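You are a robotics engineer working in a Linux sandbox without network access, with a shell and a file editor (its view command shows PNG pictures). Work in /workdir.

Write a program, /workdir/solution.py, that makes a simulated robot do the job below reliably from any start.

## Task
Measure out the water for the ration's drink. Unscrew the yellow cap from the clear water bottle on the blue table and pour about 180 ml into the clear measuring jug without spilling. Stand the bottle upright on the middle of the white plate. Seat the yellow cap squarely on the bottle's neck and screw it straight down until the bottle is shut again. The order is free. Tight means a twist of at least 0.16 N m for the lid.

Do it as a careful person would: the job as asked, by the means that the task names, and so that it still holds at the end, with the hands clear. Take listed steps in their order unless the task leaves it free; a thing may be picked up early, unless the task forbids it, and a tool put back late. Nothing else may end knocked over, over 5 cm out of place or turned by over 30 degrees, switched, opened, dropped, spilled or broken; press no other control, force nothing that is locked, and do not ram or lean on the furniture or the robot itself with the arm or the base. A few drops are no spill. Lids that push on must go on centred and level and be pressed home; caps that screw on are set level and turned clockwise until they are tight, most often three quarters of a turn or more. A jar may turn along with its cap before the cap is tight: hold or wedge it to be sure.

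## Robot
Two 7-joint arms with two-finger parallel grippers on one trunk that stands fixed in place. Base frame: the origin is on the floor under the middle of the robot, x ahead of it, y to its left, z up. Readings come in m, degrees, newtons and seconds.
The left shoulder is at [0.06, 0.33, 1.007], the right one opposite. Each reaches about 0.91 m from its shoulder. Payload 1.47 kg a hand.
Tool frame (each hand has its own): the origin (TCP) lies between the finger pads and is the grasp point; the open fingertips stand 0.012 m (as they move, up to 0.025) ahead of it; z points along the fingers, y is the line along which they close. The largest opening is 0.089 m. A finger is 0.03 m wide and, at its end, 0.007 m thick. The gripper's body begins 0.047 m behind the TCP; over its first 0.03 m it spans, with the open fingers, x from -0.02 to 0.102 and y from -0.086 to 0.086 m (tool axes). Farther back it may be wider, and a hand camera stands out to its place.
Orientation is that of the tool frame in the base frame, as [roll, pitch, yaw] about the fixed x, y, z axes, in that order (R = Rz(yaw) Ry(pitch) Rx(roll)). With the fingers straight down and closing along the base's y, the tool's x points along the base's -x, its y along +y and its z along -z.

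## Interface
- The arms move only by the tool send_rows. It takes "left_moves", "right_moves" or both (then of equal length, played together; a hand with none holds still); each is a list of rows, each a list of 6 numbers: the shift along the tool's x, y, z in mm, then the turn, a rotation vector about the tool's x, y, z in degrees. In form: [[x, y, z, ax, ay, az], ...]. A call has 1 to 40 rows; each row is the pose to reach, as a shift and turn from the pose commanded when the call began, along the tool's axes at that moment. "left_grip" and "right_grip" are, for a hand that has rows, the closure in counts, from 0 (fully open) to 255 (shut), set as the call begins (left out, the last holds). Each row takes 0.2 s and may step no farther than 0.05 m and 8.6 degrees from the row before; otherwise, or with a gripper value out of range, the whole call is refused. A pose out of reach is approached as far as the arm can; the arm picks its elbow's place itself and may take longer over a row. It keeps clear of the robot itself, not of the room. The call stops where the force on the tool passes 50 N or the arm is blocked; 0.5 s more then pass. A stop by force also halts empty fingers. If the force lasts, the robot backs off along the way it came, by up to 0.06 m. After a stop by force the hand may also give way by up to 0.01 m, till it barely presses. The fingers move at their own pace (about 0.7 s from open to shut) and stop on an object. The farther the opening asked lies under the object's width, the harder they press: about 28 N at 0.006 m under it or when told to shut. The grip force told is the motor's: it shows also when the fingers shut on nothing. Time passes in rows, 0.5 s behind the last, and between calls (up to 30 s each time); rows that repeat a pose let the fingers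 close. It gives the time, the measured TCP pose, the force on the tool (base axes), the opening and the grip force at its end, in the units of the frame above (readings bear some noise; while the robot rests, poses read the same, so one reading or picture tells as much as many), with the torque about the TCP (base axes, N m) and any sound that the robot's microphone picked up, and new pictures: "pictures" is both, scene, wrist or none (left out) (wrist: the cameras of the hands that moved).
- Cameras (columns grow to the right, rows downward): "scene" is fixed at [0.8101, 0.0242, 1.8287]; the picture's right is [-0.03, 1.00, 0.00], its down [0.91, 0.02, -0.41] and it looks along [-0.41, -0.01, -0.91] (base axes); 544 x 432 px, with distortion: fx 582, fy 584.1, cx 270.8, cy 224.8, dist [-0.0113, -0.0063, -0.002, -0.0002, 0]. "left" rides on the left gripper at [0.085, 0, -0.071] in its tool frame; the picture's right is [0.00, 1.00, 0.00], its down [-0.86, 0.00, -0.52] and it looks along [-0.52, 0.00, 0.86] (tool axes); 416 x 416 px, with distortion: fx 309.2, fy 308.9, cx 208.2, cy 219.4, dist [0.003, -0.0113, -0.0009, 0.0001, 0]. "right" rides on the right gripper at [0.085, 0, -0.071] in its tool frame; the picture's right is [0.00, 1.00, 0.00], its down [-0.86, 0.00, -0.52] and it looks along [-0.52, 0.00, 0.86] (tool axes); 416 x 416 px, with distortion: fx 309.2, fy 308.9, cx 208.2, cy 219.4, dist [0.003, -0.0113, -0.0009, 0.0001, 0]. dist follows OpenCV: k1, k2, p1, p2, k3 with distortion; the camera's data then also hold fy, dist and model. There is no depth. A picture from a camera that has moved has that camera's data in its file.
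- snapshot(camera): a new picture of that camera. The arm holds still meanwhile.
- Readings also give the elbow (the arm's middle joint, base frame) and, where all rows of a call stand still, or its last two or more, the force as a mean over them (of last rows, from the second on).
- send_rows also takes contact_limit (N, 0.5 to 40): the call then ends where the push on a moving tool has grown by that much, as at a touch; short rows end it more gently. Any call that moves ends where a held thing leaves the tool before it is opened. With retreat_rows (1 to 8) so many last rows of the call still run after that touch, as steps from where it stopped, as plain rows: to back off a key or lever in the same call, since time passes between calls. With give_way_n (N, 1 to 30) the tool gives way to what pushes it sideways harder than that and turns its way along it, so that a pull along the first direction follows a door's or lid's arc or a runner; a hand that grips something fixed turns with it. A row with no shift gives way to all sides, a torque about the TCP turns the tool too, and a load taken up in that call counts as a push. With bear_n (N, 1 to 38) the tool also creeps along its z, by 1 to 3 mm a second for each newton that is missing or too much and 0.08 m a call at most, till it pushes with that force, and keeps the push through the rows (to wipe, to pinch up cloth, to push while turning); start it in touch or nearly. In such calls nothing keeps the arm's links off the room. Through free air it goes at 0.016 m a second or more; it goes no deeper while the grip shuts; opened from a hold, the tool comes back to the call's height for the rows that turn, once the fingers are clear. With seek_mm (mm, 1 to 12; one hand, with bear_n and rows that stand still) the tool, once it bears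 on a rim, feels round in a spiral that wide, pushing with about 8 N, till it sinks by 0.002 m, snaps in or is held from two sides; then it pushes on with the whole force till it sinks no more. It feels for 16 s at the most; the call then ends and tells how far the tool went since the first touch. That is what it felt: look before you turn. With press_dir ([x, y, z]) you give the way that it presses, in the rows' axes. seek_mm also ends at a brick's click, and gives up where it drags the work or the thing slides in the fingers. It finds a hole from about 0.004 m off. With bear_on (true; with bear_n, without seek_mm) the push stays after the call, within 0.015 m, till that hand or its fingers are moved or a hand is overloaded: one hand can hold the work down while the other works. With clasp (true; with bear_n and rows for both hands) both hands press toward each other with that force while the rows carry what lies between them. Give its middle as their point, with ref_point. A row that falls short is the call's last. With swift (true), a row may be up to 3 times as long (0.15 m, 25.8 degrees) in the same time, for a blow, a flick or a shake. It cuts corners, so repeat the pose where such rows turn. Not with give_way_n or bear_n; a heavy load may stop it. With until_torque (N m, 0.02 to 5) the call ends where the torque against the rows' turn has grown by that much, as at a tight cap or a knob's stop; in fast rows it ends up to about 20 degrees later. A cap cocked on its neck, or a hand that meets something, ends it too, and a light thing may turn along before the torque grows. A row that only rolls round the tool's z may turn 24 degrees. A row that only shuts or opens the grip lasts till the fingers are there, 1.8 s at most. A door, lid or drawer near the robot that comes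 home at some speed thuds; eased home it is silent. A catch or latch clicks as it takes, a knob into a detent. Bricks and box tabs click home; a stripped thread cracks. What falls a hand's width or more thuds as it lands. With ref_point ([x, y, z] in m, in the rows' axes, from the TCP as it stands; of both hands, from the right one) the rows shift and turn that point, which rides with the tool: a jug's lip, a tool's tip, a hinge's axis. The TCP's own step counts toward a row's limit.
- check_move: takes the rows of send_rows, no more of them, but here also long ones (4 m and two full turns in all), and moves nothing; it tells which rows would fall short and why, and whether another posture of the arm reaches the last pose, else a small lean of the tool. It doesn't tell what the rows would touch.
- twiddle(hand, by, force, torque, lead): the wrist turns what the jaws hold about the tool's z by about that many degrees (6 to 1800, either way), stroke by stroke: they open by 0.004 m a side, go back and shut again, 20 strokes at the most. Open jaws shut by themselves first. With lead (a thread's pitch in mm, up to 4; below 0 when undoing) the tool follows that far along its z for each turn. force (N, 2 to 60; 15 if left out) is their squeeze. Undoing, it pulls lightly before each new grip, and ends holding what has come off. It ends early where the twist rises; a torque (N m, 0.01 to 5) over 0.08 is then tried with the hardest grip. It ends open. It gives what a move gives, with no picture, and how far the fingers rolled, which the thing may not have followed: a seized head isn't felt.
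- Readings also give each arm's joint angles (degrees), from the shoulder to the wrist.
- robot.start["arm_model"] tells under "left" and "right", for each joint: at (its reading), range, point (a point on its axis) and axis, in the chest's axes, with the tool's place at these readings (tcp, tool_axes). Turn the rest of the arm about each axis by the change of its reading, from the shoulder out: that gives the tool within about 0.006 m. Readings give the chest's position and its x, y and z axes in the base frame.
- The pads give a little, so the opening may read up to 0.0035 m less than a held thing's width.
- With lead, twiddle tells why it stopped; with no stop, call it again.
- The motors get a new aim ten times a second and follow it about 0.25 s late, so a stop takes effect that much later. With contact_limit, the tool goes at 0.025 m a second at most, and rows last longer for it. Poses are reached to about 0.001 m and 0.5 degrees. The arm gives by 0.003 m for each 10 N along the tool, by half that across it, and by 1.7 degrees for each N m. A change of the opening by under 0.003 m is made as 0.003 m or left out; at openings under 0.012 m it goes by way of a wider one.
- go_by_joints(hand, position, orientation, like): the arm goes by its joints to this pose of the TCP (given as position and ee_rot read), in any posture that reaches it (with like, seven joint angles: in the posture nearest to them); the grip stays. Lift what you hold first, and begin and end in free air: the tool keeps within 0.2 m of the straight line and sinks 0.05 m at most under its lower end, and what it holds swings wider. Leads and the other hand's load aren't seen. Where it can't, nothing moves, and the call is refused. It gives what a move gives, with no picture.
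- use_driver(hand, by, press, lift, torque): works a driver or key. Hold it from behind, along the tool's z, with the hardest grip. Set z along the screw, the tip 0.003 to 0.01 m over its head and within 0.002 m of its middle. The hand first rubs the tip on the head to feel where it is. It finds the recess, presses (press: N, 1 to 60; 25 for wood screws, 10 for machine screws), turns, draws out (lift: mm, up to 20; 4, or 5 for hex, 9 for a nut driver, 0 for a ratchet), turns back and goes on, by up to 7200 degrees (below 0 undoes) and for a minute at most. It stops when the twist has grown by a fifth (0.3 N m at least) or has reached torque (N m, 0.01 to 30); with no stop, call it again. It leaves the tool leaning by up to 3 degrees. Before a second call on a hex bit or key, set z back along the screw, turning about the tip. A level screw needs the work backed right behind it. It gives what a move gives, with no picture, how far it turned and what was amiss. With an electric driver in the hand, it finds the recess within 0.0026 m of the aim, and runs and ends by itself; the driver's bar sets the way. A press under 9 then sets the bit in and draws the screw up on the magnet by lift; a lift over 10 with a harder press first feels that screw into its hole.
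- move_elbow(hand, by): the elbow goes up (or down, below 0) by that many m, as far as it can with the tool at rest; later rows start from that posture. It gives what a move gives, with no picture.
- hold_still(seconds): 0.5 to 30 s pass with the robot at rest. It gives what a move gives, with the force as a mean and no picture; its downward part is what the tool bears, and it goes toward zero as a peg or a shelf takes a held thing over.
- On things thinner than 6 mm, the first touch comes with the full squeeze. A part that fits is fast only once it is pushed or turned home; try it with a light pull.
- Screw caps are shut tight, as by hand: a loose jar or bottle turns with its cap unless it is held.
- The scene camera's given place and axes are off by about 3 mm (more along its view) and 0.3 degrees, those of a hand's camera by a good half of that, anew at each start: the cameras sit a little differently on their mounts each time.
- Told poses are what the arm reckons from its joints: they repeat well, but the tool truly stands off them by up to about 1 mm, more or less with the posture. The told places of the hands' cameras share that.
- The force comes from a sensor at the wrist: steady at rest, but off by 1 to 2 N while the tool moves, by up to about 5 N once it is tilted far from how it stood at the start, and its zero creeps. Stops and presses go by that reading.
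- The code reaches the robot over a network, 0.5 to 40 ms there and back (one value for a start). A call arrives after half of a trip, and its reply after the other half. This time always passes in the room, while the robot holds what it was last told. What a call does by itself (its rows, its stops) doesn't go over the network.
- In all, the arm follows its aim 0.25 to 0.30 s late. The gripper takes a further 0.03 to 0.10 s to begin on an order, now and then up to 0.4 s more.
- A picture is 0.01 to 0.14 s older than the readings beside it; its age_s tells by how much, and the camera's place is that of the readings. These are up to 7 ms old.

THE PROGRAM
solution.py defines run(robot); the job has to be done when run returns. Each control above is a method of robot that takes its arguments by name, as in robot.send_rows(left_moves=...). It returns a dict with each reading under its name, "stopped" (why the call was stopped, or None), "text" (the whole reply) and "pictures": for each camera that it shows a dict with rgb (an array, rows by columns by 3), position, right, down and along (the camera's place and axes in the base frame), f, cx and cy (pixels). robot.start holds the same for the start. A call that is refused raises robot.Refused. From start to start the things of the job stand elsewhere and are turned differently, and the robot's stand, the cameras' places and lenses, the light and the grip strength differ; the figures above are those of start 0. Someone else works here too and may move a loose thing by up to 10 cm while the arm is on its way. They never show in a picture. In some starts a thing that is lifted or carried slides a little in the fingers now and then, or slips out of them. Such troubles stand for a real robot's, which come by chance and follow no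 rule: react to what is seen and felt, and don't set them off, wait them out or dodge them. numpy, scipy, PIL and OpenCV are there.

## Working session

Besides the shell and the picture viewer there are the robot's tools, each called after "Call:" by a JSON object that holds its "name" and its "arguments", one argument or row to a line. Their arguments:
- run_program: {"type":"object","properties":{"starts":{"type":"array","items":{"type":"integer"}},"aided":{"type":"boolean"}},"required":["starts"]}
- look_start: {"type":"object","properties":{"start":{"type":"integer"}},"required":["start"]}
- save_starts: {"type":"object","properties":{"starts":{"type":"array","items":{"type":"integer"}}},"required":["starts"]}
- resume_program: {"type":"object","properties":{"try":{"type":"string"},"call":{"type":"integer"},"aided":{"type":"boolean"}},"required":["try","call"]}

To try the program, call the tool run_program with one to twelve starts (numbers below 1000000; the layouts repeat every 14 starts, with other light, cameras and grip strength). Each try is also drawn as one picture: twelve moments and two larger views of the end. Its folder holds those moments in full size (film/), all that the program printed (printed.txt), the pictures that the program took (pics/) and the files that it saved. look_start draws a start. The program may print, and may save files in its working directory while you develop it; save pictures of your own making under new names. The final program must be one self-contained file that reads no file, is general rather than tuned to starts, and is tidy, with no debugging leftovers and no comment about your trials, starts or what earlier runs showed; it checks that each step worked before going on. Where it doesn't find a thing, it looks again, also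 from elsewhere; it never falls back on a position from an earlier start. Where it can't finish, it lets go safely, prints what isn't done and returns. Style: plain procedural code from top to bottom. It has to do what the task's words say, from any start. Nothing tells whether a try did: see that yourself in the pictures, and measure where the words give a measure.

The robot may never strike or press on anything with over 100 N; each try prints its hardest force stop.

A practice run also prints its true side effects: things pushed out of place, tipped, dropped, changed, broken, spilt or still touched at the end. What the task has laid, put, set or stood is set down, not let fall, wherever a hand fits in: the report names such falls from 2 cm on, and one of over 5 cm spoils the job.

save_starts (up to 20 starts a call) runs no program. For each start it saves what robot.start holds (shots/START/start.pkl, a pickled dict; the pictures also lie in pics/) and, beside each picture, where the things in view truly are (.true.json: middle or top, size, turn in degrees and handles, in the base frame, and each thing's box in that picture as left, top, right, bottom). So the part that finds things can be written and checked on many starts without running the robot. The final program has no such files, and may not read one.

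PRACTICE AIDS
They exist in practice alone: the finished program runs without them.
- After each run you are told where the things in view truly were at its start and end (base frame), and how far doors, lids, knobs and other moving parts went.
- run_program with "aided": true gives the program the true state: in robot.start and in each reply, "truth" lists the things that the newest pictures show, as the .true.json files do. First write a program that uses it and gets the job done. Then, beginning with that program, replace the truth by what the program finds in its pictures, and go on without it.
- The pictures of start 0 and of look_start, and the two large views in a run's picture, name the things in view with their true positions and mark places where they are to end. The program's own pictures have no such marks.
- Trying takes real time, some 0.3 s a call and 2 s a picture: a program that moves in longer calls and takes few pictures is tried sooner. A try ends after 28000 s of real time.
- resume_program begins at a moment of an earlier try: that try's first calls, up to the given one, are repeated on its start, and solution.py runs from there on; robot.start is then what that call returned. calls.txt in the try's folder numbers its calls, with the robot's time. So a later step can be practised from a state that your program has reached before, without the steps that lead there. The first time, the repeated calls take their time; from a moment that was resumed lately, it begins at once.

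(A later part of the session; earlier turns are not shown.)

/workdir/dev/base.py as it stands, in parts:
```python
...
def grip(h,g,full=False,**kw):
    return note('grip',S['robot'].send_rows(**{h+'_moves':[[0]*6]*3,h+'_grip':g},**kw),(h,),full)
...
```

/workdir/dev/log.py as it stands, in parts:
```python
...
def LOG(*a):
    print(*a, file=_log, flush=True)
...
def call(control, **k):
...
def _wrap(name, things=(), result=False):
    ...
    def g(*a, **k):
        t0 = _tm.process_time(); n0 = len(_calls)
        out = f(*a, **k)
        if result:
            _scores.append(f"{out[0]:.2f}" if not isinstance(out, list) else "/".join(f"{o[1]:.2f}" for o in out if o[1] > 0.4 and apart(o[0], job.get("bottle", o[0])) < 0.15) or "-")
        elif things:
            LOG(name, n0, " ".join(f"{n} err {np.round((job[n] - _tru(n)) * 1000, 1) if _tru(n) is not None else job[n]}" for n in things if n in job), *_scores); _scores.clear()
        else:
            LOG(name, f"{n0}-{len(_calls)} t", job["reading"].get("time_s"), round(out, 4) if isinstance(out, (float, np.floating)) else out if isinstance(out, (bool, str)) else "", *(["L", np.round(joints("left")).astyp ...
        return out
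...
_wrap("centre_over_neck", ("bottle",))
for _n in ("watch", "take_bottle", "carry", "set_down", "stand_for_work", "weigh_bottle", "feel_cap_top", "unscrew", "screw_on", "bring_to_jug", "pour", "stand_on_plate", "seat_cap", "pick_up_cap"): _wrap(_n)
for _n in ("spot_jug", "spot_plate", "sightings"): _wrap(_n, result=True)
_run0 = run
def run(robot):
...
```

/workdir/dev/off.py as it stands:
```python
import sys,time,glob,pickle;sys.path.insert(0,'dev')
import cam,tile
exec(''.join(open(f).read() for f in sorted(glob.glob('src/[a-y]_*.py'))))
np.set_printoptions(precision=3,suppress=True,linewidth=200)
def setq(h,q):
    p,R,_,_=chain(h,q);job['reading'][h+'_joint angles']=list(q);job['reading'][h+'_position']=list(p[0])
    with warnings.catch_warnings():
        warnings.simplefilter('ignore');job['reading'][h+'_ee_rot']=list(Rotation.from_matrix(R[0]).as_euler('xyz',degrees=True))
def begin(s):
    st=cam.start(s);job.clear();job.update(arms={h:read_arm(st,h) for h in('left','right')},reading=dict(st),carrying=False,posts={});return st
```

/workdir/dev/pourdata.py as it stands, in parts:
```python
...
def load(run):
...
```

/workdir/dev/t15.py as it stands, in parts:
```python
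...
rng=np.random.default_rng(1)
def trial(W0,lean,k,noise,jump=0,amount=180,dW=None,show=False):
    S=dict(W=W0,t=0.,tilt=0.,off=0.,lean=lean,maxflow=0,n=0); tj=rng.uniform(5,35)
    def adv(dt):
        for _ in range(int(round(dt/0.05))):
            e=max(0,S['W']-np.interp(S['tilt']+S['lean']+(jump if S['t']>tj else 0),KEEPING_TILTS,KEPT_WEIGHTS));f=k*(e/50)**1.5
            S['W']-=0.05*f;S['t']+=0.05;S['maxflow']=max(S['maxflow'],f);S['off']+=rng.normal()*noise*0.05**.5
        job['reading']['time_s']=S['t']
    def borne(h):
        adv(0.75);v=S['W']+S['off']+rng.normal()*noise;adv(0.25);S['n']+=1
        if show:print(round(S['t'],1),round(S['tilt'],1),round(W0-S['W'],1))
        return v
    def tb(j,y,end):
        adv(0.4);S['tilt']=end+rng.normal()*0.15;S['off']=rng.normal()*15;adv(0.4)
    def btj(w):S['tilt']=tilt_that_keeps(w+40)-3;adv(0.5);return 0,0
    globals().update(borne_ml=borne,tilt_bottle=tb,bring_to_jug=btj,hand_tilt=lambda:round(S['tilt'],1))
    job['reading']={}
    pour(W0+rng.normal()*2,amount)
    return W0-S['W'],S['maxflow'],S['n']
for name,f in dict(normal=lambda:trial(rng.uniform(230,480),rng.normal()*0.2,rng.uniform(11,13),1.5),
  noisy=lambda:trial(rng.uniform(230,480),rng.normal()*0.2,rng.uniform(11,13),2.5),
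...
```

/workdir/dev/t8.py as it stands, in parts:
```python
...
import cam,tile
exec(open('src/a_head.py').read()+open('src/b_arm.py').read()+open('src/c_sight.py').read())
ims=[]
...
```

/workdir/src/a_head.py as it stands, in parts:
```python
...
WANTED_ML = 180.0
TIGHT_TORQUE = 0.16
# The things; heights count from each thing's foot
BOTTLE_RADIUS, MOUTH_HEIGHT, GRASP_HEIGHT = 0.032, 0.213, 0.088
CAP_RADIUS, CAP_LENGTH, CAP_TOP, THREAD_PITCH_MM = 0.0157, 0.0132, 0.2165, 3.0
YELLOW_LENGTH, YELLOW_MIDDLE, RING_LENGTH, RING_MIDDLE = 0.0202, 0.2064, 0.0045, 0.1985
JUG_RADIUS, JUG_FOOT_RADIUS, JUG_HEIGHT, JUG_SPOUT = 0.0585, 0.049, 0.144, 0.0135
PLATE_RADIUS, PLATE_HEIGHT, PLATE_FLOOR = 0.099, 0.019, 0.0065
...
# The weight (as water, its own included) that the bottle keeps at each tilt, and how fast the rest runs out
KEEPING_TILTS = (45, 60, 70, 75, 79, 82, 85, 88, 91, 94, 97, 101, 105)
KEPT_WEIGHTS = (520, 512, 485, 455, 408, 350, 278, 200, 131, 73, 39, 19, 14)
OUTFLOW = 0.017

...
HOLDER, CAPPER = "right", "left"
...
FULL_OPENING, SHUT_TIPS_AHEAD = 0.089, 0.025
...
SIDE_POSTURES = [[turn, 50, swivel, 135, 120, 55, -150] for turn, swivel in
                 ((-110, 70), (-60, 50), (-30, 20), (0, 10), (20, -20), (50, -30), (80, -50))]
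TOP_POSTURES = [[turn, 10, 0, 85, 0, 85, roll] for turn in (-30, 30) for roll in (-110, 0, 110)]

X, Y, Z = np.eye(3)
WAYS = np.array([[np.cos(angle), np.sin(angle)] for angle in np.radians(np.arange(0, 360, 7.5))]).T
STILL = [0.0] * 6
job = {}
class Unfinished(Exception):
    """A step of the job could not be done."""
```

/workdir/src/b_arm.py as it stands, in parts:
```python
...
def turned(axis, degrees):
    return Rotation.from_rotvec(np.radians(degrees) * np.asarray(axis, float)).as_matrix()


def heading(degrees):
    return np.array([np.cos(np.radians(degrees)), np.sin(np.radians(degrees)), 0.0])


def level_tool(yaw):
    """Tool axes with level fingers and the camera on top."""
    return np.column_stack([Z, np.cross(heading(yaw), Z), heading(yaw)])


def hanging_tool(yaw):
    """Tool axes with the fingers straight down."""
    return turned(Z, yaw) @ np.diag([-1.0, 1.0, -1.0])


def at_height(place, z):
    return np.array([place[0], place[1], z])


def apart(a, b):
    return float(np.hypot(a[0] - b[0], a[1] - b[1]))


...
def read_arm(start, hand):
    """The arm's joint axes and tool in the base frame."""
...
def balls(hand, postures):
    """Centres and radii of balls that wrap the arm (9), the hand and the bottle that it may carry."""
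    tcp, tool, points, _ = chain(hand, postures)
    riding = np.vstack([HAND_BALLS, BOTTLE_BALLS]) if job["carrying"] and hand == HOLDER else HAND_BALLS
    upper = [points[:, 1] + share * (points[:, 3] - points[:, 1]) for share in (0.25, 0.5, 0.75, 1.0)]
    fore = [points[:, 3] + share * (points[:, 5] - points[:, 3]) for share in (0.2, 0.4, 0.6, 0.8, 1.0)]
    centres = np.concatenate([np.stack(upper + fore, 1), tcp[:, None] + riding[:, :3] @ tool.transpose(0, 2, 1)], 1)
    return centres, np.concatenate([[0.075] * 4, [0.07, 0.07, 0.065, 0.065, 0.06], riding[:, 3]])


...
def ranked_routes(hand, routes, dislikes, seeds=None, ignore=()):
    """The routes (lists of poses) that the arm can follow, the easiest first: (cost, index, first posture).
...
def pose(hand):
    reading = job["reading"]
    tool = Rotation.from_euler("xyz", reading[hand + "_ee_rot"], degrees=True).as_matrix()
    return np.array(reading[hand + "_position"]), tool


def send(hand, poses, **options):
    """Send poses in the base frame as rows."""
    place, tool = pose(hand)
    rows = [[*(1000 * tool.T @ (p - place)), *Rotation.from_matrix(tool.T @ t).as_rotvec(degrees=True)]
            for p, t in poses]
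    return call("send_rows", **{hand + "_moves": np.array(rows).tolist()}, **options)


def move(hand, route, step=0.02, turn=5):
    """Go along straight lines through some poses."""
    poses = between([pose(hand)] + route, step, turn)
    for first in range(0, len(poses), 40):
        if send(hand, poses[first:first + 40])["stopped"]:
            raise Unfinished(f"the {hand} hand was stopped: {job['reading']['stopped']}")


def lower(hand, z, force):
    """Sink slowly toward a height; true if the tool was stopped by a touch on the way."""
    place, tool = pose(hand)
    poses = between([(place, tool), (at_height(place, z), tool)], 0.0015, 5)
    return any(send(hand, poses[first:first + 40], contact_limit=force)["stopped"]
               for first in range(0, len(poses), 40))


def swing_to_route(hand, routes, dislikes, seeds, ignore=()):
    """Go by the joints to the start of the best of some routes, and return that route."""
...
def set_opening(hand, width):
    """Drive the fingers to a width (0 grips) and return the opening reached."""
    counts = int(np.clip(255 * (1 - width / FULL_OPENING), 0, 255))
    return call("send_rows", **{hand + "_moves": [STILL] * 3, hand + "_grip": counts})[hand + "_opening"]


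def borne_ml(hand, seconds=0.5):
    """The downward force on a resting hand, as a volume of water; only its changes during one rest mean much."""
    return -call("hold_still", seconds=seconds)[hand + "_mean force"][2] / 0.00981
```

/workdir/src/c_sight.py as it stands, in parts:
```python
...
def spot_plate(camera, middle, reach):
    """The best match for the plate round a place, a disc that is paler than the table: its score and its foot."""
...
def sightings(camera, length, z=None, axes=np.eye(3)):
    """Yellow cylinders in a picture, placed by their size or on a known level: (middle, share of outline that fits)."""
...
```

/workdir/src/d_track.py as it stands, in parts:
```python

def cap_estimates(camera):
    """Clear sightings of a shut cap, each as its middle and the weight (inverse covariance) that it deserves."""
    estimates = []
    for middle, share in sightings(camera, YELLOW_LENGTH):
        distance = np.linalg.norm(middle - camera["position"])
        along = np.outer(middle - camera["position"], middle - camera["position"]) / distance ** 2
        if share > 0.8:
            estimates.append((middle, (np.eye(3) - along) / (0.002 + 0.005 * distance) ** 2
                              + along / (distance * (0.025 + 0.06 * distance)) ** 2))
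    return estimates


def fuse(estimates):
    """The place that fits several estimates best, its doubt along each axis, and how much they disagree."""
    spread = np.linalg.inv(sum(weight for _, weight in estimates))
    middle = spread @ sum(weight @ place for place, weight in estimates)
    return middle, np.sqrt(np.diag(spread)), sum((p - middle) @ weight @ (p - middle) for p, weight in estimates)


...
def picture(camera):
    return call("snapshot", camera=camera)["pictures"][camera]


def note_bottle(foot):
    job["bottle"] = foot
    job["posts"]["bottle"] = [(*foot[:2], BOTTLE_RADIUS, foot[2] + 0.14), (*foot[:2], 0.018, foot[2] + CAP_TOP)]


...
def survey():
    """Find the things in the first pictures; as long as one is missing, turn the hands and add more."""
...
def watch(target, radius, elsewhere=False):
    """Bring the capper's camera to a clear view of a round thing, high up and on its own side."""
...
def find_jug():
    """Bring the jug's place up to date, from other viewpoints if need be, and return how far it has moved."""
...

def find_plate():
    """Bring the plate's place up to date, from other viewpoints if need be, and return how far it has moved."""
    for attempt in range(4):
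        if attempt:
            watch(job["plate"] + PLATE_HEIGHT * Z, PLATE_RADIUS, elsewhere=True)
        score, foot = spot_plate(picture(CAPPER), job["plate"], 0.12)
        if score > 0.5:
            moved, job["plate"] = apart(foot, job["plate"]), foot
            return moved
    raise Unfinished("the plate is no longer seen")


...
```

```bash
cd /workdir && cat > dev/t19.py <<'E'
import pickle,glob,numpy as np,re,warnings,sys
from scipy.spatial.transform import Rotation
from scipy.optimize import least_squares
warnings.simplefilter('ignore');np.set_printoptions(precision=2,suppress=True,linewidth=200)
def whole(run):
    calls=pickle.load(open(f'{run}/calls.pkl','rb'));track=[];reads=[];weighs=[];seg=0;prev=None;held=None
    for c,k,r in calls:
        if 'right_ee_rot' not in r:continue
        R=Rotation.from_euler('xyz',r['right_ee_rot'],degrees=True).as_matrix();tilt=np.degrees(np.arccos(np.clip(R[2,0],-1,1)))
        if prev and abs(R[2,2])<0.1 and max(tilt,prev[1])>30:
            if c=='send_rows':
                n=len(k['right_moves']);seg+=1
                track+=[(r['time_s']-0.5-0.2*n+0.15,prev[1]),(r['time_s']-0.5+0.25,tilt)]
            elif c=='hold_still':reads.append((r['time_s']-k['seconds']/2,-r['right_mean force'][2]/0.00981,seg))
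        elif c=='hold_still':
            v=-r['right_mean force'][2]/0.00981
            if r['right_opening']<0.07:held=v
            else:weighs.append((r['time_s'],held-v))
        prev=(r['time_s'],tilt)
    m=re.search(r'TRUE_SPILL (\S+)',open(f'{run}/printed.txt').read())
    return dict(run=run,track=np.array(track),reads=np.array(reads),weighs=np.array(weighs),exact=m and float(m[1]))
S=[(86.0,0.7,44.1,72,[-44,-57,-67,-73,-78,-86,-92,-97,-96,-98,-102,-101]),(86.0,0.8,2,42,[]),(86.1,0.8,6,60,[]),(86.0,0.8,12.1,67,[]),
(83.9,.8,28.1,20,[-29,-32,-36,-38,-40,-43,-46,-49,-47,-48,-51,-50]),(89,1.2,28.1,137,[-49,-76,-98,-109,-116,-127,-134,-139,-139,-144,-144,-145]),
(91.9,1.3,28.1,191,[-71,-111,-137,-151,-160,-172,-180,-183,-185,-190,-191,-190]),(95.3,1.5,28.1,245,[-120,-173,-202,-217,-228,-240,-246,-248,-251,-256,-258,-257]),
(97.9,1.7,28.1,271,[-158,-216,-244,-258,-269,-276,-282,-282,-283,-286,-286,-287]),(102.1,1.9,28.1,289,[]),(114.8,2.5,28.1,301,[])]
def spill(th,dt,T,ex,rd):
    nb=int((th-60)//4)+1
    return dict(track=np.array([(0.15+0.05,78),(dt-0.25,th),(dt+T+0.2,th),(dt+T+0.3+0.2*nb,60)]),reads=np.array([(dt+k+0.75,v,0) for k,v in enumerate(rd)]).reshape(-1,3),exact=ex)
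SP=[spill(*s) for s in S]
D=[whole(r) for r in sorted(sum((glob.glob('runs/'+p) for p in sys.argv[1:]),[]))]
D=[d for d in D if len(d['reads'])]
K=np.array([80,83,86,89,92,95,98,102,115.])
def sim(track,W,lean,C,k,n,g):
    ts=np.arange(track[0,0],track[-1,0],0.1);th=np.interp(ts,*track.T)+lean;cap=np.interp(th,[60,*K],[600,*C]);out=[]
    for c,kk in zip(cap.tolist(),(k*np.exp(g*(th-90))).tolist()):
        if W>c:
            h=W-0.05*kk*((W-c)/50)**n
            W=max(c,W-0.1*kk*(max(0,h-c)/50)**n)
        out.append(W)
    return ts+0.1,np.array(out)
def force(d,ts,W,scale=1):
    r=d['reads'];e=r[:,1]-np.interp(r[:,0],ts,W);same=np.diff(r[:,2])==0
    return np.diff(e)[same]/np.hypot(2*scale,0.08*np.diff(r[:,1])[same])
def res(p,n,g=None,show=False):
    C=np.append(p[:8],0);k,tare=p[8],p[10];g=p[9] if g is None else g;o=[0.02*np.diff(C[:7],2),[p[9]/1,p[11]/0.15]]
    for d in SP:
        ts,W=sim(d['track'],301,p[11],C,k,n,g);o+=[[(301-W[-1]-d['exact'])/1.2],force(d,ts,W,2)]
    if show:print('exact',np.array([x[0]*1.2 for x in o[2::2]]).round(1))
    for i,d in enumerate(D):
        W0,lean=p[12+2*i:14+2*i];ts,W=sim(d['track'],W0,lean,C,k,n,g);w=d['weighs'];m=np.interp(w[:,0],ts,W)+tare
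        o+=[force(d,ts,W),(w[:,1]-m)/(2.5+0.03*m),[lean/0.2]]
        if d['exact']:o.append([(W0-W[-1]-d['exact'])/1.0])
        if show:print(d['run'],'W0',round(W0),'lean',round(lean,2),'poured',round(W0-W[-1]),'weigh res',(w[:,1]-m).round())
    return np.concatenate(o)
p0=[370,300,230,163,107,59,28,11,12,0,20,0]+sum(([d['weighs'][0,1]-20,0] for d in D),[])
for n,g in((1.5,0),(1.5,None),(1.25,None),(1,None)):
    f=least_squares(res,p0,args=(n,g),x_scale=[10]*8+[1,0.02,3,0.1]+[4,0.2]*len(D),max_nfev=15);print(n,g,'C',f.x[:8],'k,g,tare,lean8',f.x[8:12].round(3),'cost',round(f.cost,1),len(f.fun))
    if n==1.5:res(f.x,n,g,True)
E
time python3 dev/t19.py '009_*' '01[01]_*'
```

```text
1.5 0 C [382.46 307.17 231.89 166.3  109.71  58.13  28.19   9.94] k,g,tare,lean8 [15.49  0.   16.11  0.2 ] cost 184.8 429
exact [ 0.6 -2.2  0.7  0.   0.  -0.5 -0.   0.8  0.2  0.2 -2. ]
runs/009_start0 W0 251 lean 0.08 poured 216 weigh res [-9. -5.]
runs/010_start1 W0 248 lean -0.01 poured 209 weigh res [ 4. -5.]
runs/010_start13 W0 244 lean 0.04 poured 196 weigh res [-8. -6.]
runs/010_start3 W0 299 lean 0.05 poured 212 weigh res [ 4. -7.]
runs/011_start2 W0 309 lean -0.36 poured 181 weigh res [ -1.   9.  -9. -13.  13.  -0.   4.   1.  15.  -3.  -1.  -3.]
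runs/011_start4 W0 227 lean -0.08 poured 196 weigh res [-25.   9.  19.  -6. -20.  -0.   4.   6.   5.]
runs/011_start5 W0 286 lean 0.08 poured 165 weigh res [-18.  -5.   2.  10.   7.   3. -12.   3.]
runs/011_start6 W0 261 lean -0.02 poured 180 weigh res [-13.   1. -10.   3.   6.  -1.   1.]
runs/011_start7 W0 249 lean -0.05 poured 174 weigh res [-3.  0.  2.  2.  1. -6.  3.]
runs/011_start8 W0 311 lean 0.05 poured 170 weigh res [ -5.   5. -17.  -1.   7.  -2.  -3.]
1.5 None C [382.48 306.79 231.11 165.94 109.52  58.15  28.36  10.3 ] k,g,tare,lean8 [15.47  0.01 16.62  0.18] cost 184.3 429
exact [ 1.  -2.6  0.5  0.1  0.  -0.5 -0.   0.8  0.2  0.2 -1.4]
runs/009_start0 W0 251 lean 0.07 poured 217 weigh res [-9. -5.]
runs/010_start1 W0 248 lean -0.01 poured 210 weigh res [ 3. -5.]
runs/010_start13 W0 244 lean 0.03 poured 197 weigh res [-9. -6.]
runs/010_start3 W0 299 lean 0.05 poured 213 weigh res [ 3. -6.]
runs/011_start2 W0 308 lean -0.35 poured 181 weigh res [ -1.   9.  -9. -13.  13.  -0.   4.   1.  15.  -3.  -1.  -3.]
runs/011_start4 W0 226 lean -0.08 poured 196 weigh res [-25.   9.  19.  -6. -20.  -0.   4.   6.   4.]
runs/011_start5 W0 286 lean 0.09 poured 165 weigh res [-18.  -5.   2.  10.   7.   3. -12.   3.]
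runs/011_start6 W0 261 lean -0.02 poured 180 weigh res [-13.   1. -10.   3.   6.  -1.   1.]
runs/011_start7 W0 249 lean -0.05 poured 174 weigh res [-3.  0.  2.  2.  1. -6.  3.]
runs/011_start8 W0 310 lean 0.06 poured 170 weigh res [ -5.   5. -17.  -1.   6.  -2.  -3.]
1.25 None C [380.48 306.5  232.51 166.91 110.53  59.61  29.73  11.81] k,g,tare,lean8 [16.94  0.02 19.9   0.15] cost 170.7 429
1 None C [378.21 306.05 233.88 167.46 110.92  60.33  30.02  12.02] k,g,tare,lean8 [17.74  0.04 23.22  0.14] cost 171.6 429
real	0m6.163s
user	0m9.844s
sys	0m0.080s
```

```bash
cd /workdir && python3 - <<'E'
s=open('dev/t19.py').read()
s=s.replace("        if d['exact']:o","        if '011_start8' in d['run']:o.append([W0-301,(lean-p[11])/0.03])\n        if d['exact']:o")
s=s.replace("for n,g in((1.5,0),(1.5,None),(1.25,None),(1,None)):","for n,g in((1.5,0),(1.25,0),(1.25,None),(1,0),(1,None)):").replace("if n==1.5:res","if (n,g)==(1.25,0):res")
open('dev/t19.py','w').write(s)
E
python3 dev/t19.py '009_*' '01[01]_*'
```

```text
1.5 0 C [380.11 305.25 230.38 165.02 108.56  57.32  27.58   9.83] k,g,tare,lean8 [15.55 -0.   17.43  0.13] cost 186.4 431
1.25 0 C [378.03 305.44 232.85 166.5  109.97  58.94  29.1   11.37] k,g,tare,lean8 [16.84  0.   19.59  0.12] cost 174.8 431
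exact [-1.3 -1.7  2.1  0.6 -0.  -0.7 -0.1  0.7  0.5  0.3 -0.6]
runs/009_start0 W0 247 lean 0.07 poured 215 weigh res [-8. -6.]
runs/010_start1 W0 245 lean -0.01 poured 209 weigh res [ 4. -5.]
runs/010_start13 W0 240 lean 0.04 poured 195 weigh res [-7. -6.]
runs/010_start3 W0 295 lean 0.06 poured 212 weigh res [ 4. -7.]
runs/011_start2 W0 305 lean -0.35 poured 180 weigh res [ -0.   9.  -8. -12.  14.   0.   5.   1.  15.  -3.  -2.  -4.]
runs/011_start4 W0 223 lean -0.04 poured 195 weigh res [-24.   9.  20.  -6. -20.  -1.   3.   4.   3.]
runs/011_start5 W0 283 lean 0.07 poured 164 weigh res [-18.  -5.   2.  11.   8.   3. -12.   3.]
runs/011_start6 W0 257 lean -0.01 poured 180 weigh res [-13.   1. -10.   3.   6.  -1.   1.]
runs/011_start7 W0 246 lean -0.04 poured 174 weigh res [-2.  1.  2.  2.  1. -6.  3.]
runs/011_start8 W0 301 lean 0.12 poured 166 weigh res [  1.  12. -11.   5.   8.  -0.  -1.]
1.25 None C [378.9  305.12 231.34 165.95 109.68  59.03  29.29  11.72] k,g,tare,lean8 [16.99  0.02 20.81  0.1 ] cost 171.3 431
1 0 C [374.32 304.34 234.37 166.78 110.19  59.57  29.59  11.87] k,g,tare,lean8 [17.47 -0.   22.41  0.1 ] cost 182.7 431
1 None C [376.99 304.94 232.89 166.65 110.23  59.84  29.67  11.93] k,g,tare,lean8 [17.76  0.04 23.84  0.1 ] cost 171.8 431
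```

```bash
cd /workdir && cp -r src dev/src_bak1 && python3 - <<'E'
def sub(path, pairs):
    s=open(path).read()
    for a,b in pairs:
        assert s.count(a)==1,(path,a,s.count(a))
        s=s.replace(a,b)
    open(path,'w').write(s)
sub('src/a_head.py',[
('''KEEPING_TILTS = (45, 60, 70, 75, 79, 82, 85, 88, 91, 94, 97, 101, 105)
KEPT_WEIGHTS = (520, 512, 485, 455, 408, 350, 278, 200, 131, 73, 39, 19, 14)
OUTFLOW = 0.017''','''KEEPING_TILTS = (45, 60, 70, 75, 80, 83, 86, 89, 92, 95, 98, 102, 110)
KEPT_WEIGHTS = (530, 522, 493, 458, 395, 325, 252, 186, 130, 79, 49, 31, 21)
OUTFLOW = 0.032'''),
('BOTTLE_RADIUS, MOUTH_HEIGHT, GRASP_HEIGHT = 0.032, 0.213, 0.088','BOTTLE_RADIUS, GRASP_HEIGHT, CARRY_HEIGHT = 0.032, 0.088, 0.062'),
('CAP_RADIUS, CAP_LENGTH, CAP_TOP, THREAD_PITCH_MM = 0.0157, 0.0132, 0.2165, 3.0','CAP_RADIUS, CAP_TOP, THREAD_PITCH_MM = 0.0157, 0.2165, 3.0'),
])
sub('src/b_arm.py',[
('if job["carrying"] and hand == HOLDER else','if hand == HOLDER and holds(hand) else'),
('''def send(hand, poses''','''def holds(hand):
    return job["reading"][hand + "_finger_force"] > 8 and job["reading"][hand + "_opening"] > 0.02


def send(hand, poses'''),
])
s=open('src/d_track.py').read()
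a=s.index('def cap_estimates');b=s.index('def fuse')
s=s[:a]+'''def yellow_part():
    """Length and middle height of what is yellow on the bottle: the cap with the ring under it, or the ring alone."""
    return (RING_LENGTH, RING_MIDDLE) if job["open"] else (YELLOW_LENGTH, YELLOW_MIDDLE)


def neck_estimates(camera):
    """Clear sightings of that part, each as its middle and the weight (inverse covariance) that it deserves."""
    (length, height), estimates = yellow_part(), []
    for middle, share in sightings(camera, length, job["bottle"][2] + height if job["open"] else None):
        distance = np.linalg.norm(middle - camera["position"])
        along = np.outer(middle - camera["position"], middle - camera["position"]) / distance ** 2
        if share > 0.8:
            estimates.append((middle, (np.eye(3) - along) / (0.002 + 0.005 * distance) ** 2
                              + along / (distance * (0.025 + 0.06 * distance)) ** 2))
    return estimates


'''+s[b:]
s=s.replace('cap_estimates','neck_estimates')
a=s.index('def find_plate')
s=s[:a]+'''def find_plate(cameras):
    """Bring the plate's place up to date, from other viewpoints if need be, and return how far it has moved."""
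    for attempt, camera in enumerate(cameras + [CAPPER] * 3):
        if attempt >= len(cameras):
            watch(job["plate"] + PLATE_HEIGHT * Z, PLATE_RADIUS, elsewhere=True)
        score, foot = spot_plate(picture(camera), job["plate"], 0.12)
        if score > 0.48:
            moved, job["plate"] = apart(foot, job["plate"]), foot
            return moved
    raise Unfinished("the plate is no longer seen")


def find_bottle(cameras):
    """Bring the place of the standing bottle up to date, and return how far it has moved."""
    height = yellow_part()[1]
    expected = job["bottle"] + height * Z
    estimates = [(expected, np.diag(np.array([0.06, 0.06, job["table doubt"]]) ** -2))]
    for attempt, camera in enumerate(cameras + ["scene", CAPPER, CAPPER]):
        if attempt > len(cameras):
            watch(expected, 0.1, elsewhere=True)
        estimates += [estimate for estimate in neck_estimates(picture(camera)) if fuse(estimates + [estimate])[2] < 20]
        middle, doubt, _ = fuse(estimates)
        if attempt >= len(cameras) - 1 and doubt.max() < 0.008:
            moved = apart(middle, job["bottle"])
            note_bottle(middle - height * Z)
            return moved
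    raise Unfinished("the bottle is no longer seen standing")


def find_mouth():
    """Where the mouth of the held, tilted bottle is."""
    place, tool = pose(HOLDER)
    ring = place + (RING_MIDDLE - GRASP_HEIGHT) * tool[:, 0]
    for attempt in range(3):
        if attempt:
            watch(job["jug"] + JUG_HEIGHT * Z, JUG_RADIUS, elsewhere=True)
        found = [(share, middle) for middle, share in sightings(picture(CAPPER), RING_LENGTH, ring[2], tool[:, [1, 2, 0]])
                 if share > 0.4 and apart(middle, ring) < 0.08]
        if found:
            return max(found, key=lambda sighting: sighting[0])[1] + (MOUTH_HEIGHT - RING_MIDDLE) * tool[:, 0]
    raise Unfinished("the bottle's mouth is not seen")
'''
open('src/d_track.py','w').write(s)
sub('src/a_head.py',[('BOTTLE_RADIUS, GRASP_HEIGHT, CARRY_HEIGHT = 0.032, 0.088, 0.062','BOTTLE_RADIUS, MOUTH_HEIGHT, GRASP_HEIGHT, CARRY_HEIGHT = 0.032, 0.213, 0.088, 0.062')])
E
cat > src/e_steps.py <<'E'


# ---------------------------------------------------------------- handling the bottle

def side_yaws(place):
    """Headings for the holder's level fingers at a place, and how much each one is disliked."""
    outward = place - job["arms"][HOLDER]["points"][1]
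    offsets = np.arange(-60, 61, 10.0)
    return np.degrees(np.arctan2(outward[1], outward[0])) + 30 + offsets, np.abs(offsets) / 40


def finger_heading():
    tool = pose(HOLDER)[1]
    return float(np.degrees(np.arctan2(tool[1, 2], tool[0, 2])))


def side_route(foot, yaw, stages):
    """Level poses at a bottle's stand; each stage is a distance behind it and a height."""
    return [(foot + height * Z - back * heading(yaw), level_tool(yaw)) for back, height in stages]


def grip_bottle():
    if not 0.052 < set_opening(HOLDER, 0) < 2 * BOTTLE_RADIUS + 0.003:
        set_opening(HOLDER, FULL_OPENING)
        raise Unfinished("the fingers did not close on the bottle")
    job["posts"].pop("bottle", None)


def release_bottle():
    set_opening(HOLDER, FULL_OPENING)
    note_bottle(job["bottle"])


def close_in(first):
    """Go on with the approach, looking before each stage, and grip. If things have moved, back out and say False."""
    yaw, foot = finger_heading(), job["bottle"]
    for stage in range(first, len(APPROACH)):
        if find_bottle([HOLDER, CAPPER] if stage < 3 else [HOLDER]) > 0.03 or (stage < 3 and find_jug() > 0.025):
            move(HOLDER, side_route(foot, yaw, APPROACH[stage - 1::-1]))
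            return False
        foot = job["bottle"]
        move(HOLDER, side_route(foot, yaw, APPROACH[stage:stage + 1]), step=0.015)
    grip_bottle()
    return True


def take_bottle():
    """Grasp the standing bottle from the side, unless it is held already."""
    if holds(HOLDER):
        return
    set_opening(HOLDER, FULL_OPENING)
    for _ in range(4):
        yaws, dislikes = side_yaws(job["bottle"])
        routes = [side_route(job["bottle"], yaw, APPROACH) for yaw in yaws]
        swing_to_route(HOLDER, routes, dislikes, SIDE_POSTURES, ("bottle",))
        if close_in(1):
            return
    raise Unfinished("the bottle did not stay where it was seen")


def carry(routes, dislikes):
    """Carry the upright bottle to the start of the best of some routes, as low as is safe."""
    place, tool = pose(HOLDER)[0], level_tool(finger_heading())
    ways = []
    for height in (CARRY_HEIGHT, JUG_HEIGHT + 0.05):
        z = job["table"] + GRASP_HEIGHT + height
        ways += [[(at_height(place, z), tool), (at_height(route[0][0], z), route[0][1])] + route for route in routes]
    ranked = ranked_routes(HOLDER, ways, np.concatenate([dislikes, np.add(dislikes, 0.7)]))
    if not ranked:
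        raise Unfinished("there is no free way to carry the bottle")
    move(HOLDER, ways[ranked[0][1]][:3], step=0.015, turn=4)


def carry_over(spots):
    """Carry the bottle over the best of some spots, each given with its dislike, to stand it there."""
    routes, dislikes = [], []
    for spot, dislike in spots:
        yaws, yaw_dislikes = side_yaws(spot)
        routes += [side_route(spot, yaw, [(0, GRASP_HEIGHT + CARRY_HEIGHT), (0, GRASP_HEIGHT)] + RETREAT) for yaw in yaws]
        dislikes += list(dislike + yaw_dislikes)
    carry(routes, dislikes)


def set_down(z, stages):
    """Lower the bottle until it stands on a surface at about this height, let go and draw back by some stages."""
    touched = lower(HOLDER, z + GRASP_HEIGHT - 0.015, 3)
    if not touched or not holds(HOLDER):
        raise Unfinished("the bottle was not set down")
    job["bottle"] = at_height(pose(HOLDER)[0], z)
    release_bottle()
    move(HOLDER, side_route(job["bottle"], finger_heading(), RETREAT[:stages]), step=0.012)


def bare_spots(near, room):
    """Bare spots on the table that the capper reaches from above, each with its dislike; the best first."""
    spots = [at_height(cell, job["table"]) for cell in job["cells"][::4, ::4][job["bare distance"][::4, ::4] > room]]
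    spots = [spot for spot in spots if apart(spot, job["jug"]) > 0.16 and apart(spot, job["plate"]) > 0.15]
    spots = [near] * (apart(near, job["jug"]) > 0.12 and apart(near, job["plate"]) > 0.13) + spots
    dislikes = [4 * apart(spot, near) + 0.5 * (spot is not near) for spot in spots]
    routes = [[(spot + height * Z, hanging_tool(0)) for height in (0.31, CAP_TOP)] for spot in spots]
    best = {}
    for cost, index, _ in ranked_routes(CAPPER, routes, dislikes, TOP_POSTURES, ("bottle", "other arm")):
        best.setdefault(index, cost)
    if not best:
        raise Unfinished("there is no bare spot within reach")
    return [(spots[index], cost) for index, cost in best.items()][:8]


def stand_for_work():
    """Have the bottle standing on the table within the capper's reach, and held squarely."""
    take_bottle()
    spots = bare_spots(job["bottle"], 0.065)
    if spots[0][0] is job["bottle"] and np.linalg.norm(pose(HOLDER)[0] - job["bottle"] - GRASP_HEIGHT * Z) < 0.015:
        return
    carry_over(spots)
    set_down(job["table"], 2)  # it may have slid in the fingers, so it is taken anew
    if not close_in(3):
        stand_for_work()


def weigh_bottle():
    """The standing bottle's weight as a volume of water: the load that goes when it is let go just off the table."""
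    weights, (place, tool) = [], pose(HOLDER)
    for _ in range(5):
        move(HOLDER, [(place + 0.003 * Z, tool)])
        held = borne_ml(HOLDER)
        release_bottle()
        weights.append(held - borne_ml(HOLDER))
        move(HOLDER, [(place, tool)])
        grip_bottle()
    return float(np.mean(sorted(weights)[1:-1]))


# ---------------------------------------------------------------- the cap

def centre_over_neck():
    """Bring the capper over the neck and return its axes; two looks from opposite sides cancel the camera's offset."""
    length, height = yellow_part()
    hover, level = (job["bottle"] + (CAP_TOP + above) * Z for above in (0.08, 0.009))
    routes = [[(hover, hanging_tool(yaw + share * turn)) for share in (0, 0.5, 1)] + [(level, hanging_tool(yaw + turn))]
              for yaw in range(0, 360, 30) for turn in (-180, 180)]
    for _ in range(3):
        route = swing_to_route(CAPPER, routes, np.zeros(len(routes)), TOP_POSTURES, ("bottle",))
        seen = []
        for stages in (route[:1], route[1:3]):
            move(CAPPER, stages, turn=8)
            found = [(share, middle) for middle, share in sightings(picture(CAPPER), length, job["bottle"][2] + height)
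                     if share > (0.6 if job["open"] else 0.4) and apart(middle, job["bottle"]) < 0.03]
            seen += [max(found, key=lambda sighting: sighting[0])[1]] if found else []
        if len(seen) == 2 and apart(*seen) < 0.012:
            job["bottle"] = at_height(np.mean(seen, 0), job["bottle"][2])
            return route[-1][1]
        routes = [other for other in routes if abs(other[0][1][:, 0] @ route[0][1][:, 0]) < 0.7]
    raise Unfinished("the bottle's neck is not seen from above")


def feel_cap_top(tool):
    """The height of the cap's top, felt with the shut fingertips."""
    set_opening(CAPPER, 0)
    above = job["bottle"] + (CAP_TOP + SHUT_TIPS_AHEAD + 0.015) * Z
    move(CAPPER, [(at_height(above, pose(CAPPER)[0][2]), tool), (above, tool)])
    if not lower(CAPPER, above[2] - 0.03, 3):
        raise Unfinished("the cap was not felt")
    top = pose(CAPPER)[0][2] - SHUT_TIPS_AHEAD
    move(CAPPER, [(above, tool)])
    set_opening(CAPPER, 0.06)
    return top


def leave_neck():
    place, tool = pose(CAPPER)
    move(CAPPER, [(place + 0.015 * Z, tool)], step=0.005)
    move(CAPPER, [(at_height(place, job["table"] + CAP_TOP + 0.1), tool)])


def open_bottle():
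    """Unscrew the cap, which then stays in the capper's fingers."""
    stand_for_work()
    tool = centre_over_neck()
    top = feel_cap_top(tool)
    job["table"], job["table doubt"] = job.setdefault("shut top", top) - CAP_TOP, 0.002
    job["bottle"][2] = job["table"]
    move(CAPPER, [(at_height(job["bottle"], top + 0.009), tool)], step=0.01)
    if abs(set_opening(CAPPER, 0) - 2 * CAP_RADIUS) > 0.003:
        raise Unfinished("the fingers did not close on the cap")
    for _ in range(3):
        if "come off" in str(call("twiddle", hand=CAPPER, by=-900, force=30, lead=-THREAD_PITCH_MM)["stopped"]):
            job["open"] = True
            leave_neck()
            return
    raise Unfinished("the cap did not come off")


def shut_bottle():
    """Seat the cap and screw it down; it has to end tight and as low as it stood at first."""
    if not job["open"]:
        open_bottle()
    stand_for_work()
    if not holds(CAPPER):
        raise Unfinished("the cap is no longer held")
    tool = centre_over_neck()
    shut = job["bottle"] + (CAP_TOP + 0.009) * Z
    move(CAPPER, [(at_height(shut, pose(CAPPER)[0][2]), tool), (shut + 0.025 * Z, tool)])
    if not lower(CAPPER, shut[2] - 0.004, 4):
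        raise Unfinished("the cap did not meet the neck")
    call("send_rows", **{CAPPER + "_moves": [STILL] * 3}, bear_n=5)
    if pose(CAPPER)[0][2] > shut[2] + 0.007:
        raise Unfinished("the cap did not sink onto the neck")
    job["open"] = False
    reading = call("twiddle", hand=CAPPER, by=720, force=30, lead=THREAD_PITCH_MM, torque=1.5 * TIGHT_TORQUE)
    set_opening(CAPPER, 0.06)
    move(CAPPER, [(shut + 0.04 * Z, pose(CAPPER)[1])])
    top = feel_cap_top(pose(CAPPER)[1])
    leave_neck()
    if "torque" not in str(reading["stopped"]) or abs(top - job["shut top"]) > 0.0012:
        raise Unfinished("the cap is not screwed tight")


# ---------------------------------------------------------------- pouring

def pouring_pose(jug, yaw, tilt):
    """The holder's pose with the bottle tilted toward the jug, its mouth coming over the jug's middle."""
    height = np.interp(tilt, (0, 30, 70, 92, 115), (0.138, 0.11, 0.055, 0.055, 0.095))
    return jug + (JUG_HEIGHT + height) * Z - 0.14 * level_tool(yaw)[:, 1], level_tool(yaw) @ turned(Z, tilt)


def hand_tilt():
    return float(np.degrees(np.arccos(np.clip(pose(HOLDER)[1][2, 0], -1, 1))))


def tilt_bottle(end):
    tilts = np.linspace(hand_tilt(), end, int(abs(end - hand_tilt()) // 4) + 2)[1:]
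    move(HOLDER, [pouring_pose(*job["aim"], tilt) for tilt in tilts], turn=6)


def tilt_that_keeps(weight):
    return float(np.interp(weight, KEPT_WEIGHTS[::-1], KEEPING_TILTS[::-1]))


def drained(weights, tilts, seconds):
    """What is left of the weights after some time; the flow grows with the power 1.25 of what a tilt cannot keep."""
    excess = np.maximum(weights - np.interp(tilts, KEEPING_TILTS, KEPT_WEIGHTS), 0)
    return weights - excess + excess / (1 + OUTFLOW * excess ** 0.25 * seconds) ** 4


def bring_to_jug(weight):
    """Tilt the open bottle to just short of pouring, with its mouth seen to be over the jug."""
    for _ in range(4):
        watch(job["jug"] + JUG_HEIGHT * Z, JUG_RADIUS)
        find_jug()
        for _ in range(3):
            yaws, dislikes = side_yaws(job["jug"])
            carry([[pouring_pose(job["jug"], yaw, tilt) for tilt in (0, 30, 70, 92, 110)] for yaw in yaws], dislikes)
            if find_jug() < 0.012:
                break
        job["aim"] = job["jug"], finger_heading()
        tilt_bottle(tilt_that_keeps(weight + 40) - 2)
        if find_jug() < 0.02 and apart(find_mouth(), job["jug"]) < JUG_RADIUS - 0.025:
            return
        tilt_bottle(0)
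        stand_for_work()
    raise Unfinished("the bottle's mouth could not be brought over the jug")


def pour(weight, amount):
    """Pour an amount in small steps of tilt, and return what the bottle must have weighed before.

    The force reading jumps with every move, so only its fall during a rest tells of the flow. Many guesses at the true
    weight and at how the bottle leans in the fingers are followed at once; each counts by how well it foretells the fall.
    """
    random, count = np.random.default_rng(0), 8000
    before, leans = weight + 0.018 * weight * random.standard_t(4, count), 0.12 * random.standard_t(2, count)
    weights, misfits = before, np.zeros(count)
    clock, load = job["reading"]["time_s"], None
    for _ in range(150):
        last_load, load = load, borne_ml(HOLDER)
        tilt, now = hand_tilt(), job["reading"]["time_s"] - 0.25
        leans += (random.random(count) < 0.002) * random.normal(0, 1.5, count)
        last_weights, weights, clock = weights, drained(weights, tilt + leans, now - clock), now
        if last_load is not None:
            misfits += 4 * np.log1p(((load - last_load - weights + last_weights) / 2.1) ** 2 / 7)
        first, left, soon, settled, lean = np.average(
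            [before, weights, drained(weights, tilt + leans, 1), drained(weights, tilt + leans, 1e6), leans],
            axis=1, weights=np.exp(misfits.min() - misfits))
        goal = first - amount
        if soon < goal or (left - settled < 2 and tilt > KEEPING_TILTS[-1] - 1) or not holds(HOLDER):
            break
        if left - settled < 16 and settled > goal - 4 and tilt < KEEPING_TILTS[-1] - 1:
            tilt_bottle(np.clip(tilt_that_keeps(max(left - 60, goal - 10)) - lean, tilt + 0.4, tilt + 3.9))
            now, load = job["reading"]["time_s"] - 0.4, None
            weights, clock = drained(weights, tilt + leans, now - clock), now
    tilt_bottle(0)
    return first


def measure_out():
    """Pour, weigh the bottle again, and top up if much is missing."""
    for _ in range(4):
        stand_for_work()
        weight = weigh_bottle()
        poured = job.get("full weight", weight) - weight
        if poured > WANTED_ML - 20:
            print(f"By the bottle's weight, the jug holds {poured:.0f} ml.")
            return
        bring_to_jug(weight)
        first = "full weight" not in job
        job.setdefault("full weight", weight)
        weight = pour(weight, WANTED_ML - poured)
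        if first:
            job["full weight"] = weight
    raise Unfinished("too little water came out")


# ---------------------------------------------------------------- the plate

def stand_on_plate():
    """Stand the bottle on the plate, draw back and see that it is on the middle."""
    watch(job["plate"] + PLATE_HEIGHT * Z, PLATE_RADIUS)
    find_plate([CAPPER])
    for _ in range(4):
        take_bottle()
        for _ in range(4):
            carry_over([(job["plate"] + PLATE_FLOOR * Z, 0)])
            if find_plate([CAPPER]) < 0.012:
                break
        set_down(job["table"] + PLATE_FLOOR, len(RETREAT))
        find_bottle([HOLDER])
        find_plate([HOLDER, CAPPER])
        if apart(job["bottle"], job["plate"]) < 0.014:
            return
        move(HOLDER, side_route(job["bottle"], finger_heading(), APPROACH[2:3]))
        close_in(3)
    raise Unfinished("the bottle is not on the middle of the plate")
E
cat > src/z_run.py <<'E'


def run(robot):
    job.update(robot=robot, reading=robot.start, open=False, posts={},
               arms={hand: read_arm(robot.start, hand) for hand in (HOLDER, CAPPER)})
    survey()
    watch(job["jug"] + JUG_HEIGHT * Z, JUG_RADIUS)
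    find_jug()
    open_bottle()
    measure_out()
    shut_bottle()
    stand_on_plate()
E
python3 - <<'E'
s=open('/workdir/src/a_head.py').read()
s=s.replace('''X, Y, Z = np.eye(3)''','''# The holder's way to a standing bottle, in at its slim shoulder and down round its body, and its way back:
# distances behind the bottle and heights
APPROACH = [(0.15, 0.3), (0.15, 0.16), (0.07, 0.15), (0, 0.145), (0, GRASP_HEIGHT)]
RETREAT = [(0.035, GRASP_HEIGHT + 0.01), APPROACH[2], APPROACH[1]]

X, Y, Z = np.eye(3)''')
open('/workdir/src/a_head.py','w').write(s)
s=open('/workdir/dev/log.py').read()
s=s.replace('"unscrew", "screw_on"','"open_bottle", "shut_bottle", "measure_out", "close_in"').replace('("take_bottle", "carry", "unscrew")','("close_in", "carry", "open_bottle")')
s=s.replace('_run0 = run','''_fm0 = find_mouth
def find_mouth():
    m = _fm0(); LOG("find_mouth", len(_calls), "from jug", np.round(1000 * pose(HOLDER)[1].T @ (m - at_height(job["jug"], m[2]))), *_scores); _scores.clear(); return m
_run0 = run''')
open('/workdir/dev/log.py','w').write(s)
s=open('/workdir/dev/off.py').read().replace('carrying=False','open=False');open('/workdir/dev/off.py','w').write(s)
s=open('/workdir/dev/t15.py').read()
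s=s.replace('**1.5','**1.25').replace("def tb(j,y,end)","def tb(end)").replace("    def btj(w):S['tilt']=tilt_that_keeps(w+40)-3;adv(0.5);return 0,0\n","").replace("bring_to_jug=btj,","holds=lambda h:True,")
s=s.replace("    pour(W0+rng.normal()*2,amount)","    w=W0*(1+rng.normal()*0.02);S['tilt']=tilt_that_keeps(w+40)-2;adv(0.5);pour(w,amount)").replace("rng.uniform(11,13)","rng.uniform(16,18)").replace(",12,1.5",",17,1.3").replace("),1.5)","),1.3)").replace("230,480","235,340").replace("normal()*0.2,","normal()*0.12,")
open('/workdir/dev/t15.py','w').write(s)
E
python3 dev/t15.py
```

```text
normal [178.9  22.4  21.5] [5.  1.6 1.2] [167.  20.  19.] [190.  27.  24.]
noisy [180.2  22.6  21.5] [6.1 1.7 1.1] [162.  20.  19.] [194.  27.  24.]
lean1 [189.8  26.   21.2] [4.8 2.1 1.1] [180.  22.  19.] [203.  31.  25.]
leanm1 [175.9  22.1  22.4] [6.2 1.  1.2] [164.  20.  20.] [189.  25.  25.]
lean3 [206.9  35.   20.2] [11.   2.4  1.7] [187.  29.  15.] [226.  40.  23.]
leanm3 [175.5  24.4  23.4] [5.7 2.7 1.4] [163.  21.  21.] [189.  32.  27.]
jump [189.1  24.3  21.3] [9.5 3.5 1.2] [171.  20.  19.] [208.  34.  24.]
jumpm [172.   22.6  22. ] [10.4  1.8  1.2] [151.  20.  20.] [191.  28.  25.]
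small [21.   8.8  5.5] [3.9 1.9 1. ] [14.  5.  4.] [34. 12.  8.]
low [176.8  22.   30.5] [0.8 1.1 1.1] [173.  20.  26.] [177.  25.  32.]
1.5 79.8 0.0
3.3 83.5 0.0
5.1 86.0 17.4
6.1 86.0 25.1
7.1 86.0 30.5
8.1 86.0 34.5
9.1 86.0 37.3
10.9 87.9 57.5
11.9 87.9 66.0
12.9 87.9 71.9
13.9 87.9 76.2
15.7 89.9 97.5
16.7 89.9 106.3
17.7 89.9 112.4
18.7 89.9 116.8
20.5 92.4 140.0
21.5 92.4 149.5
22.5 92.4 156.1
23.5 92.4 160.8
24.5 92.4 164.2
25.5 92.4 166.7
26.5 92.4 168.6
```

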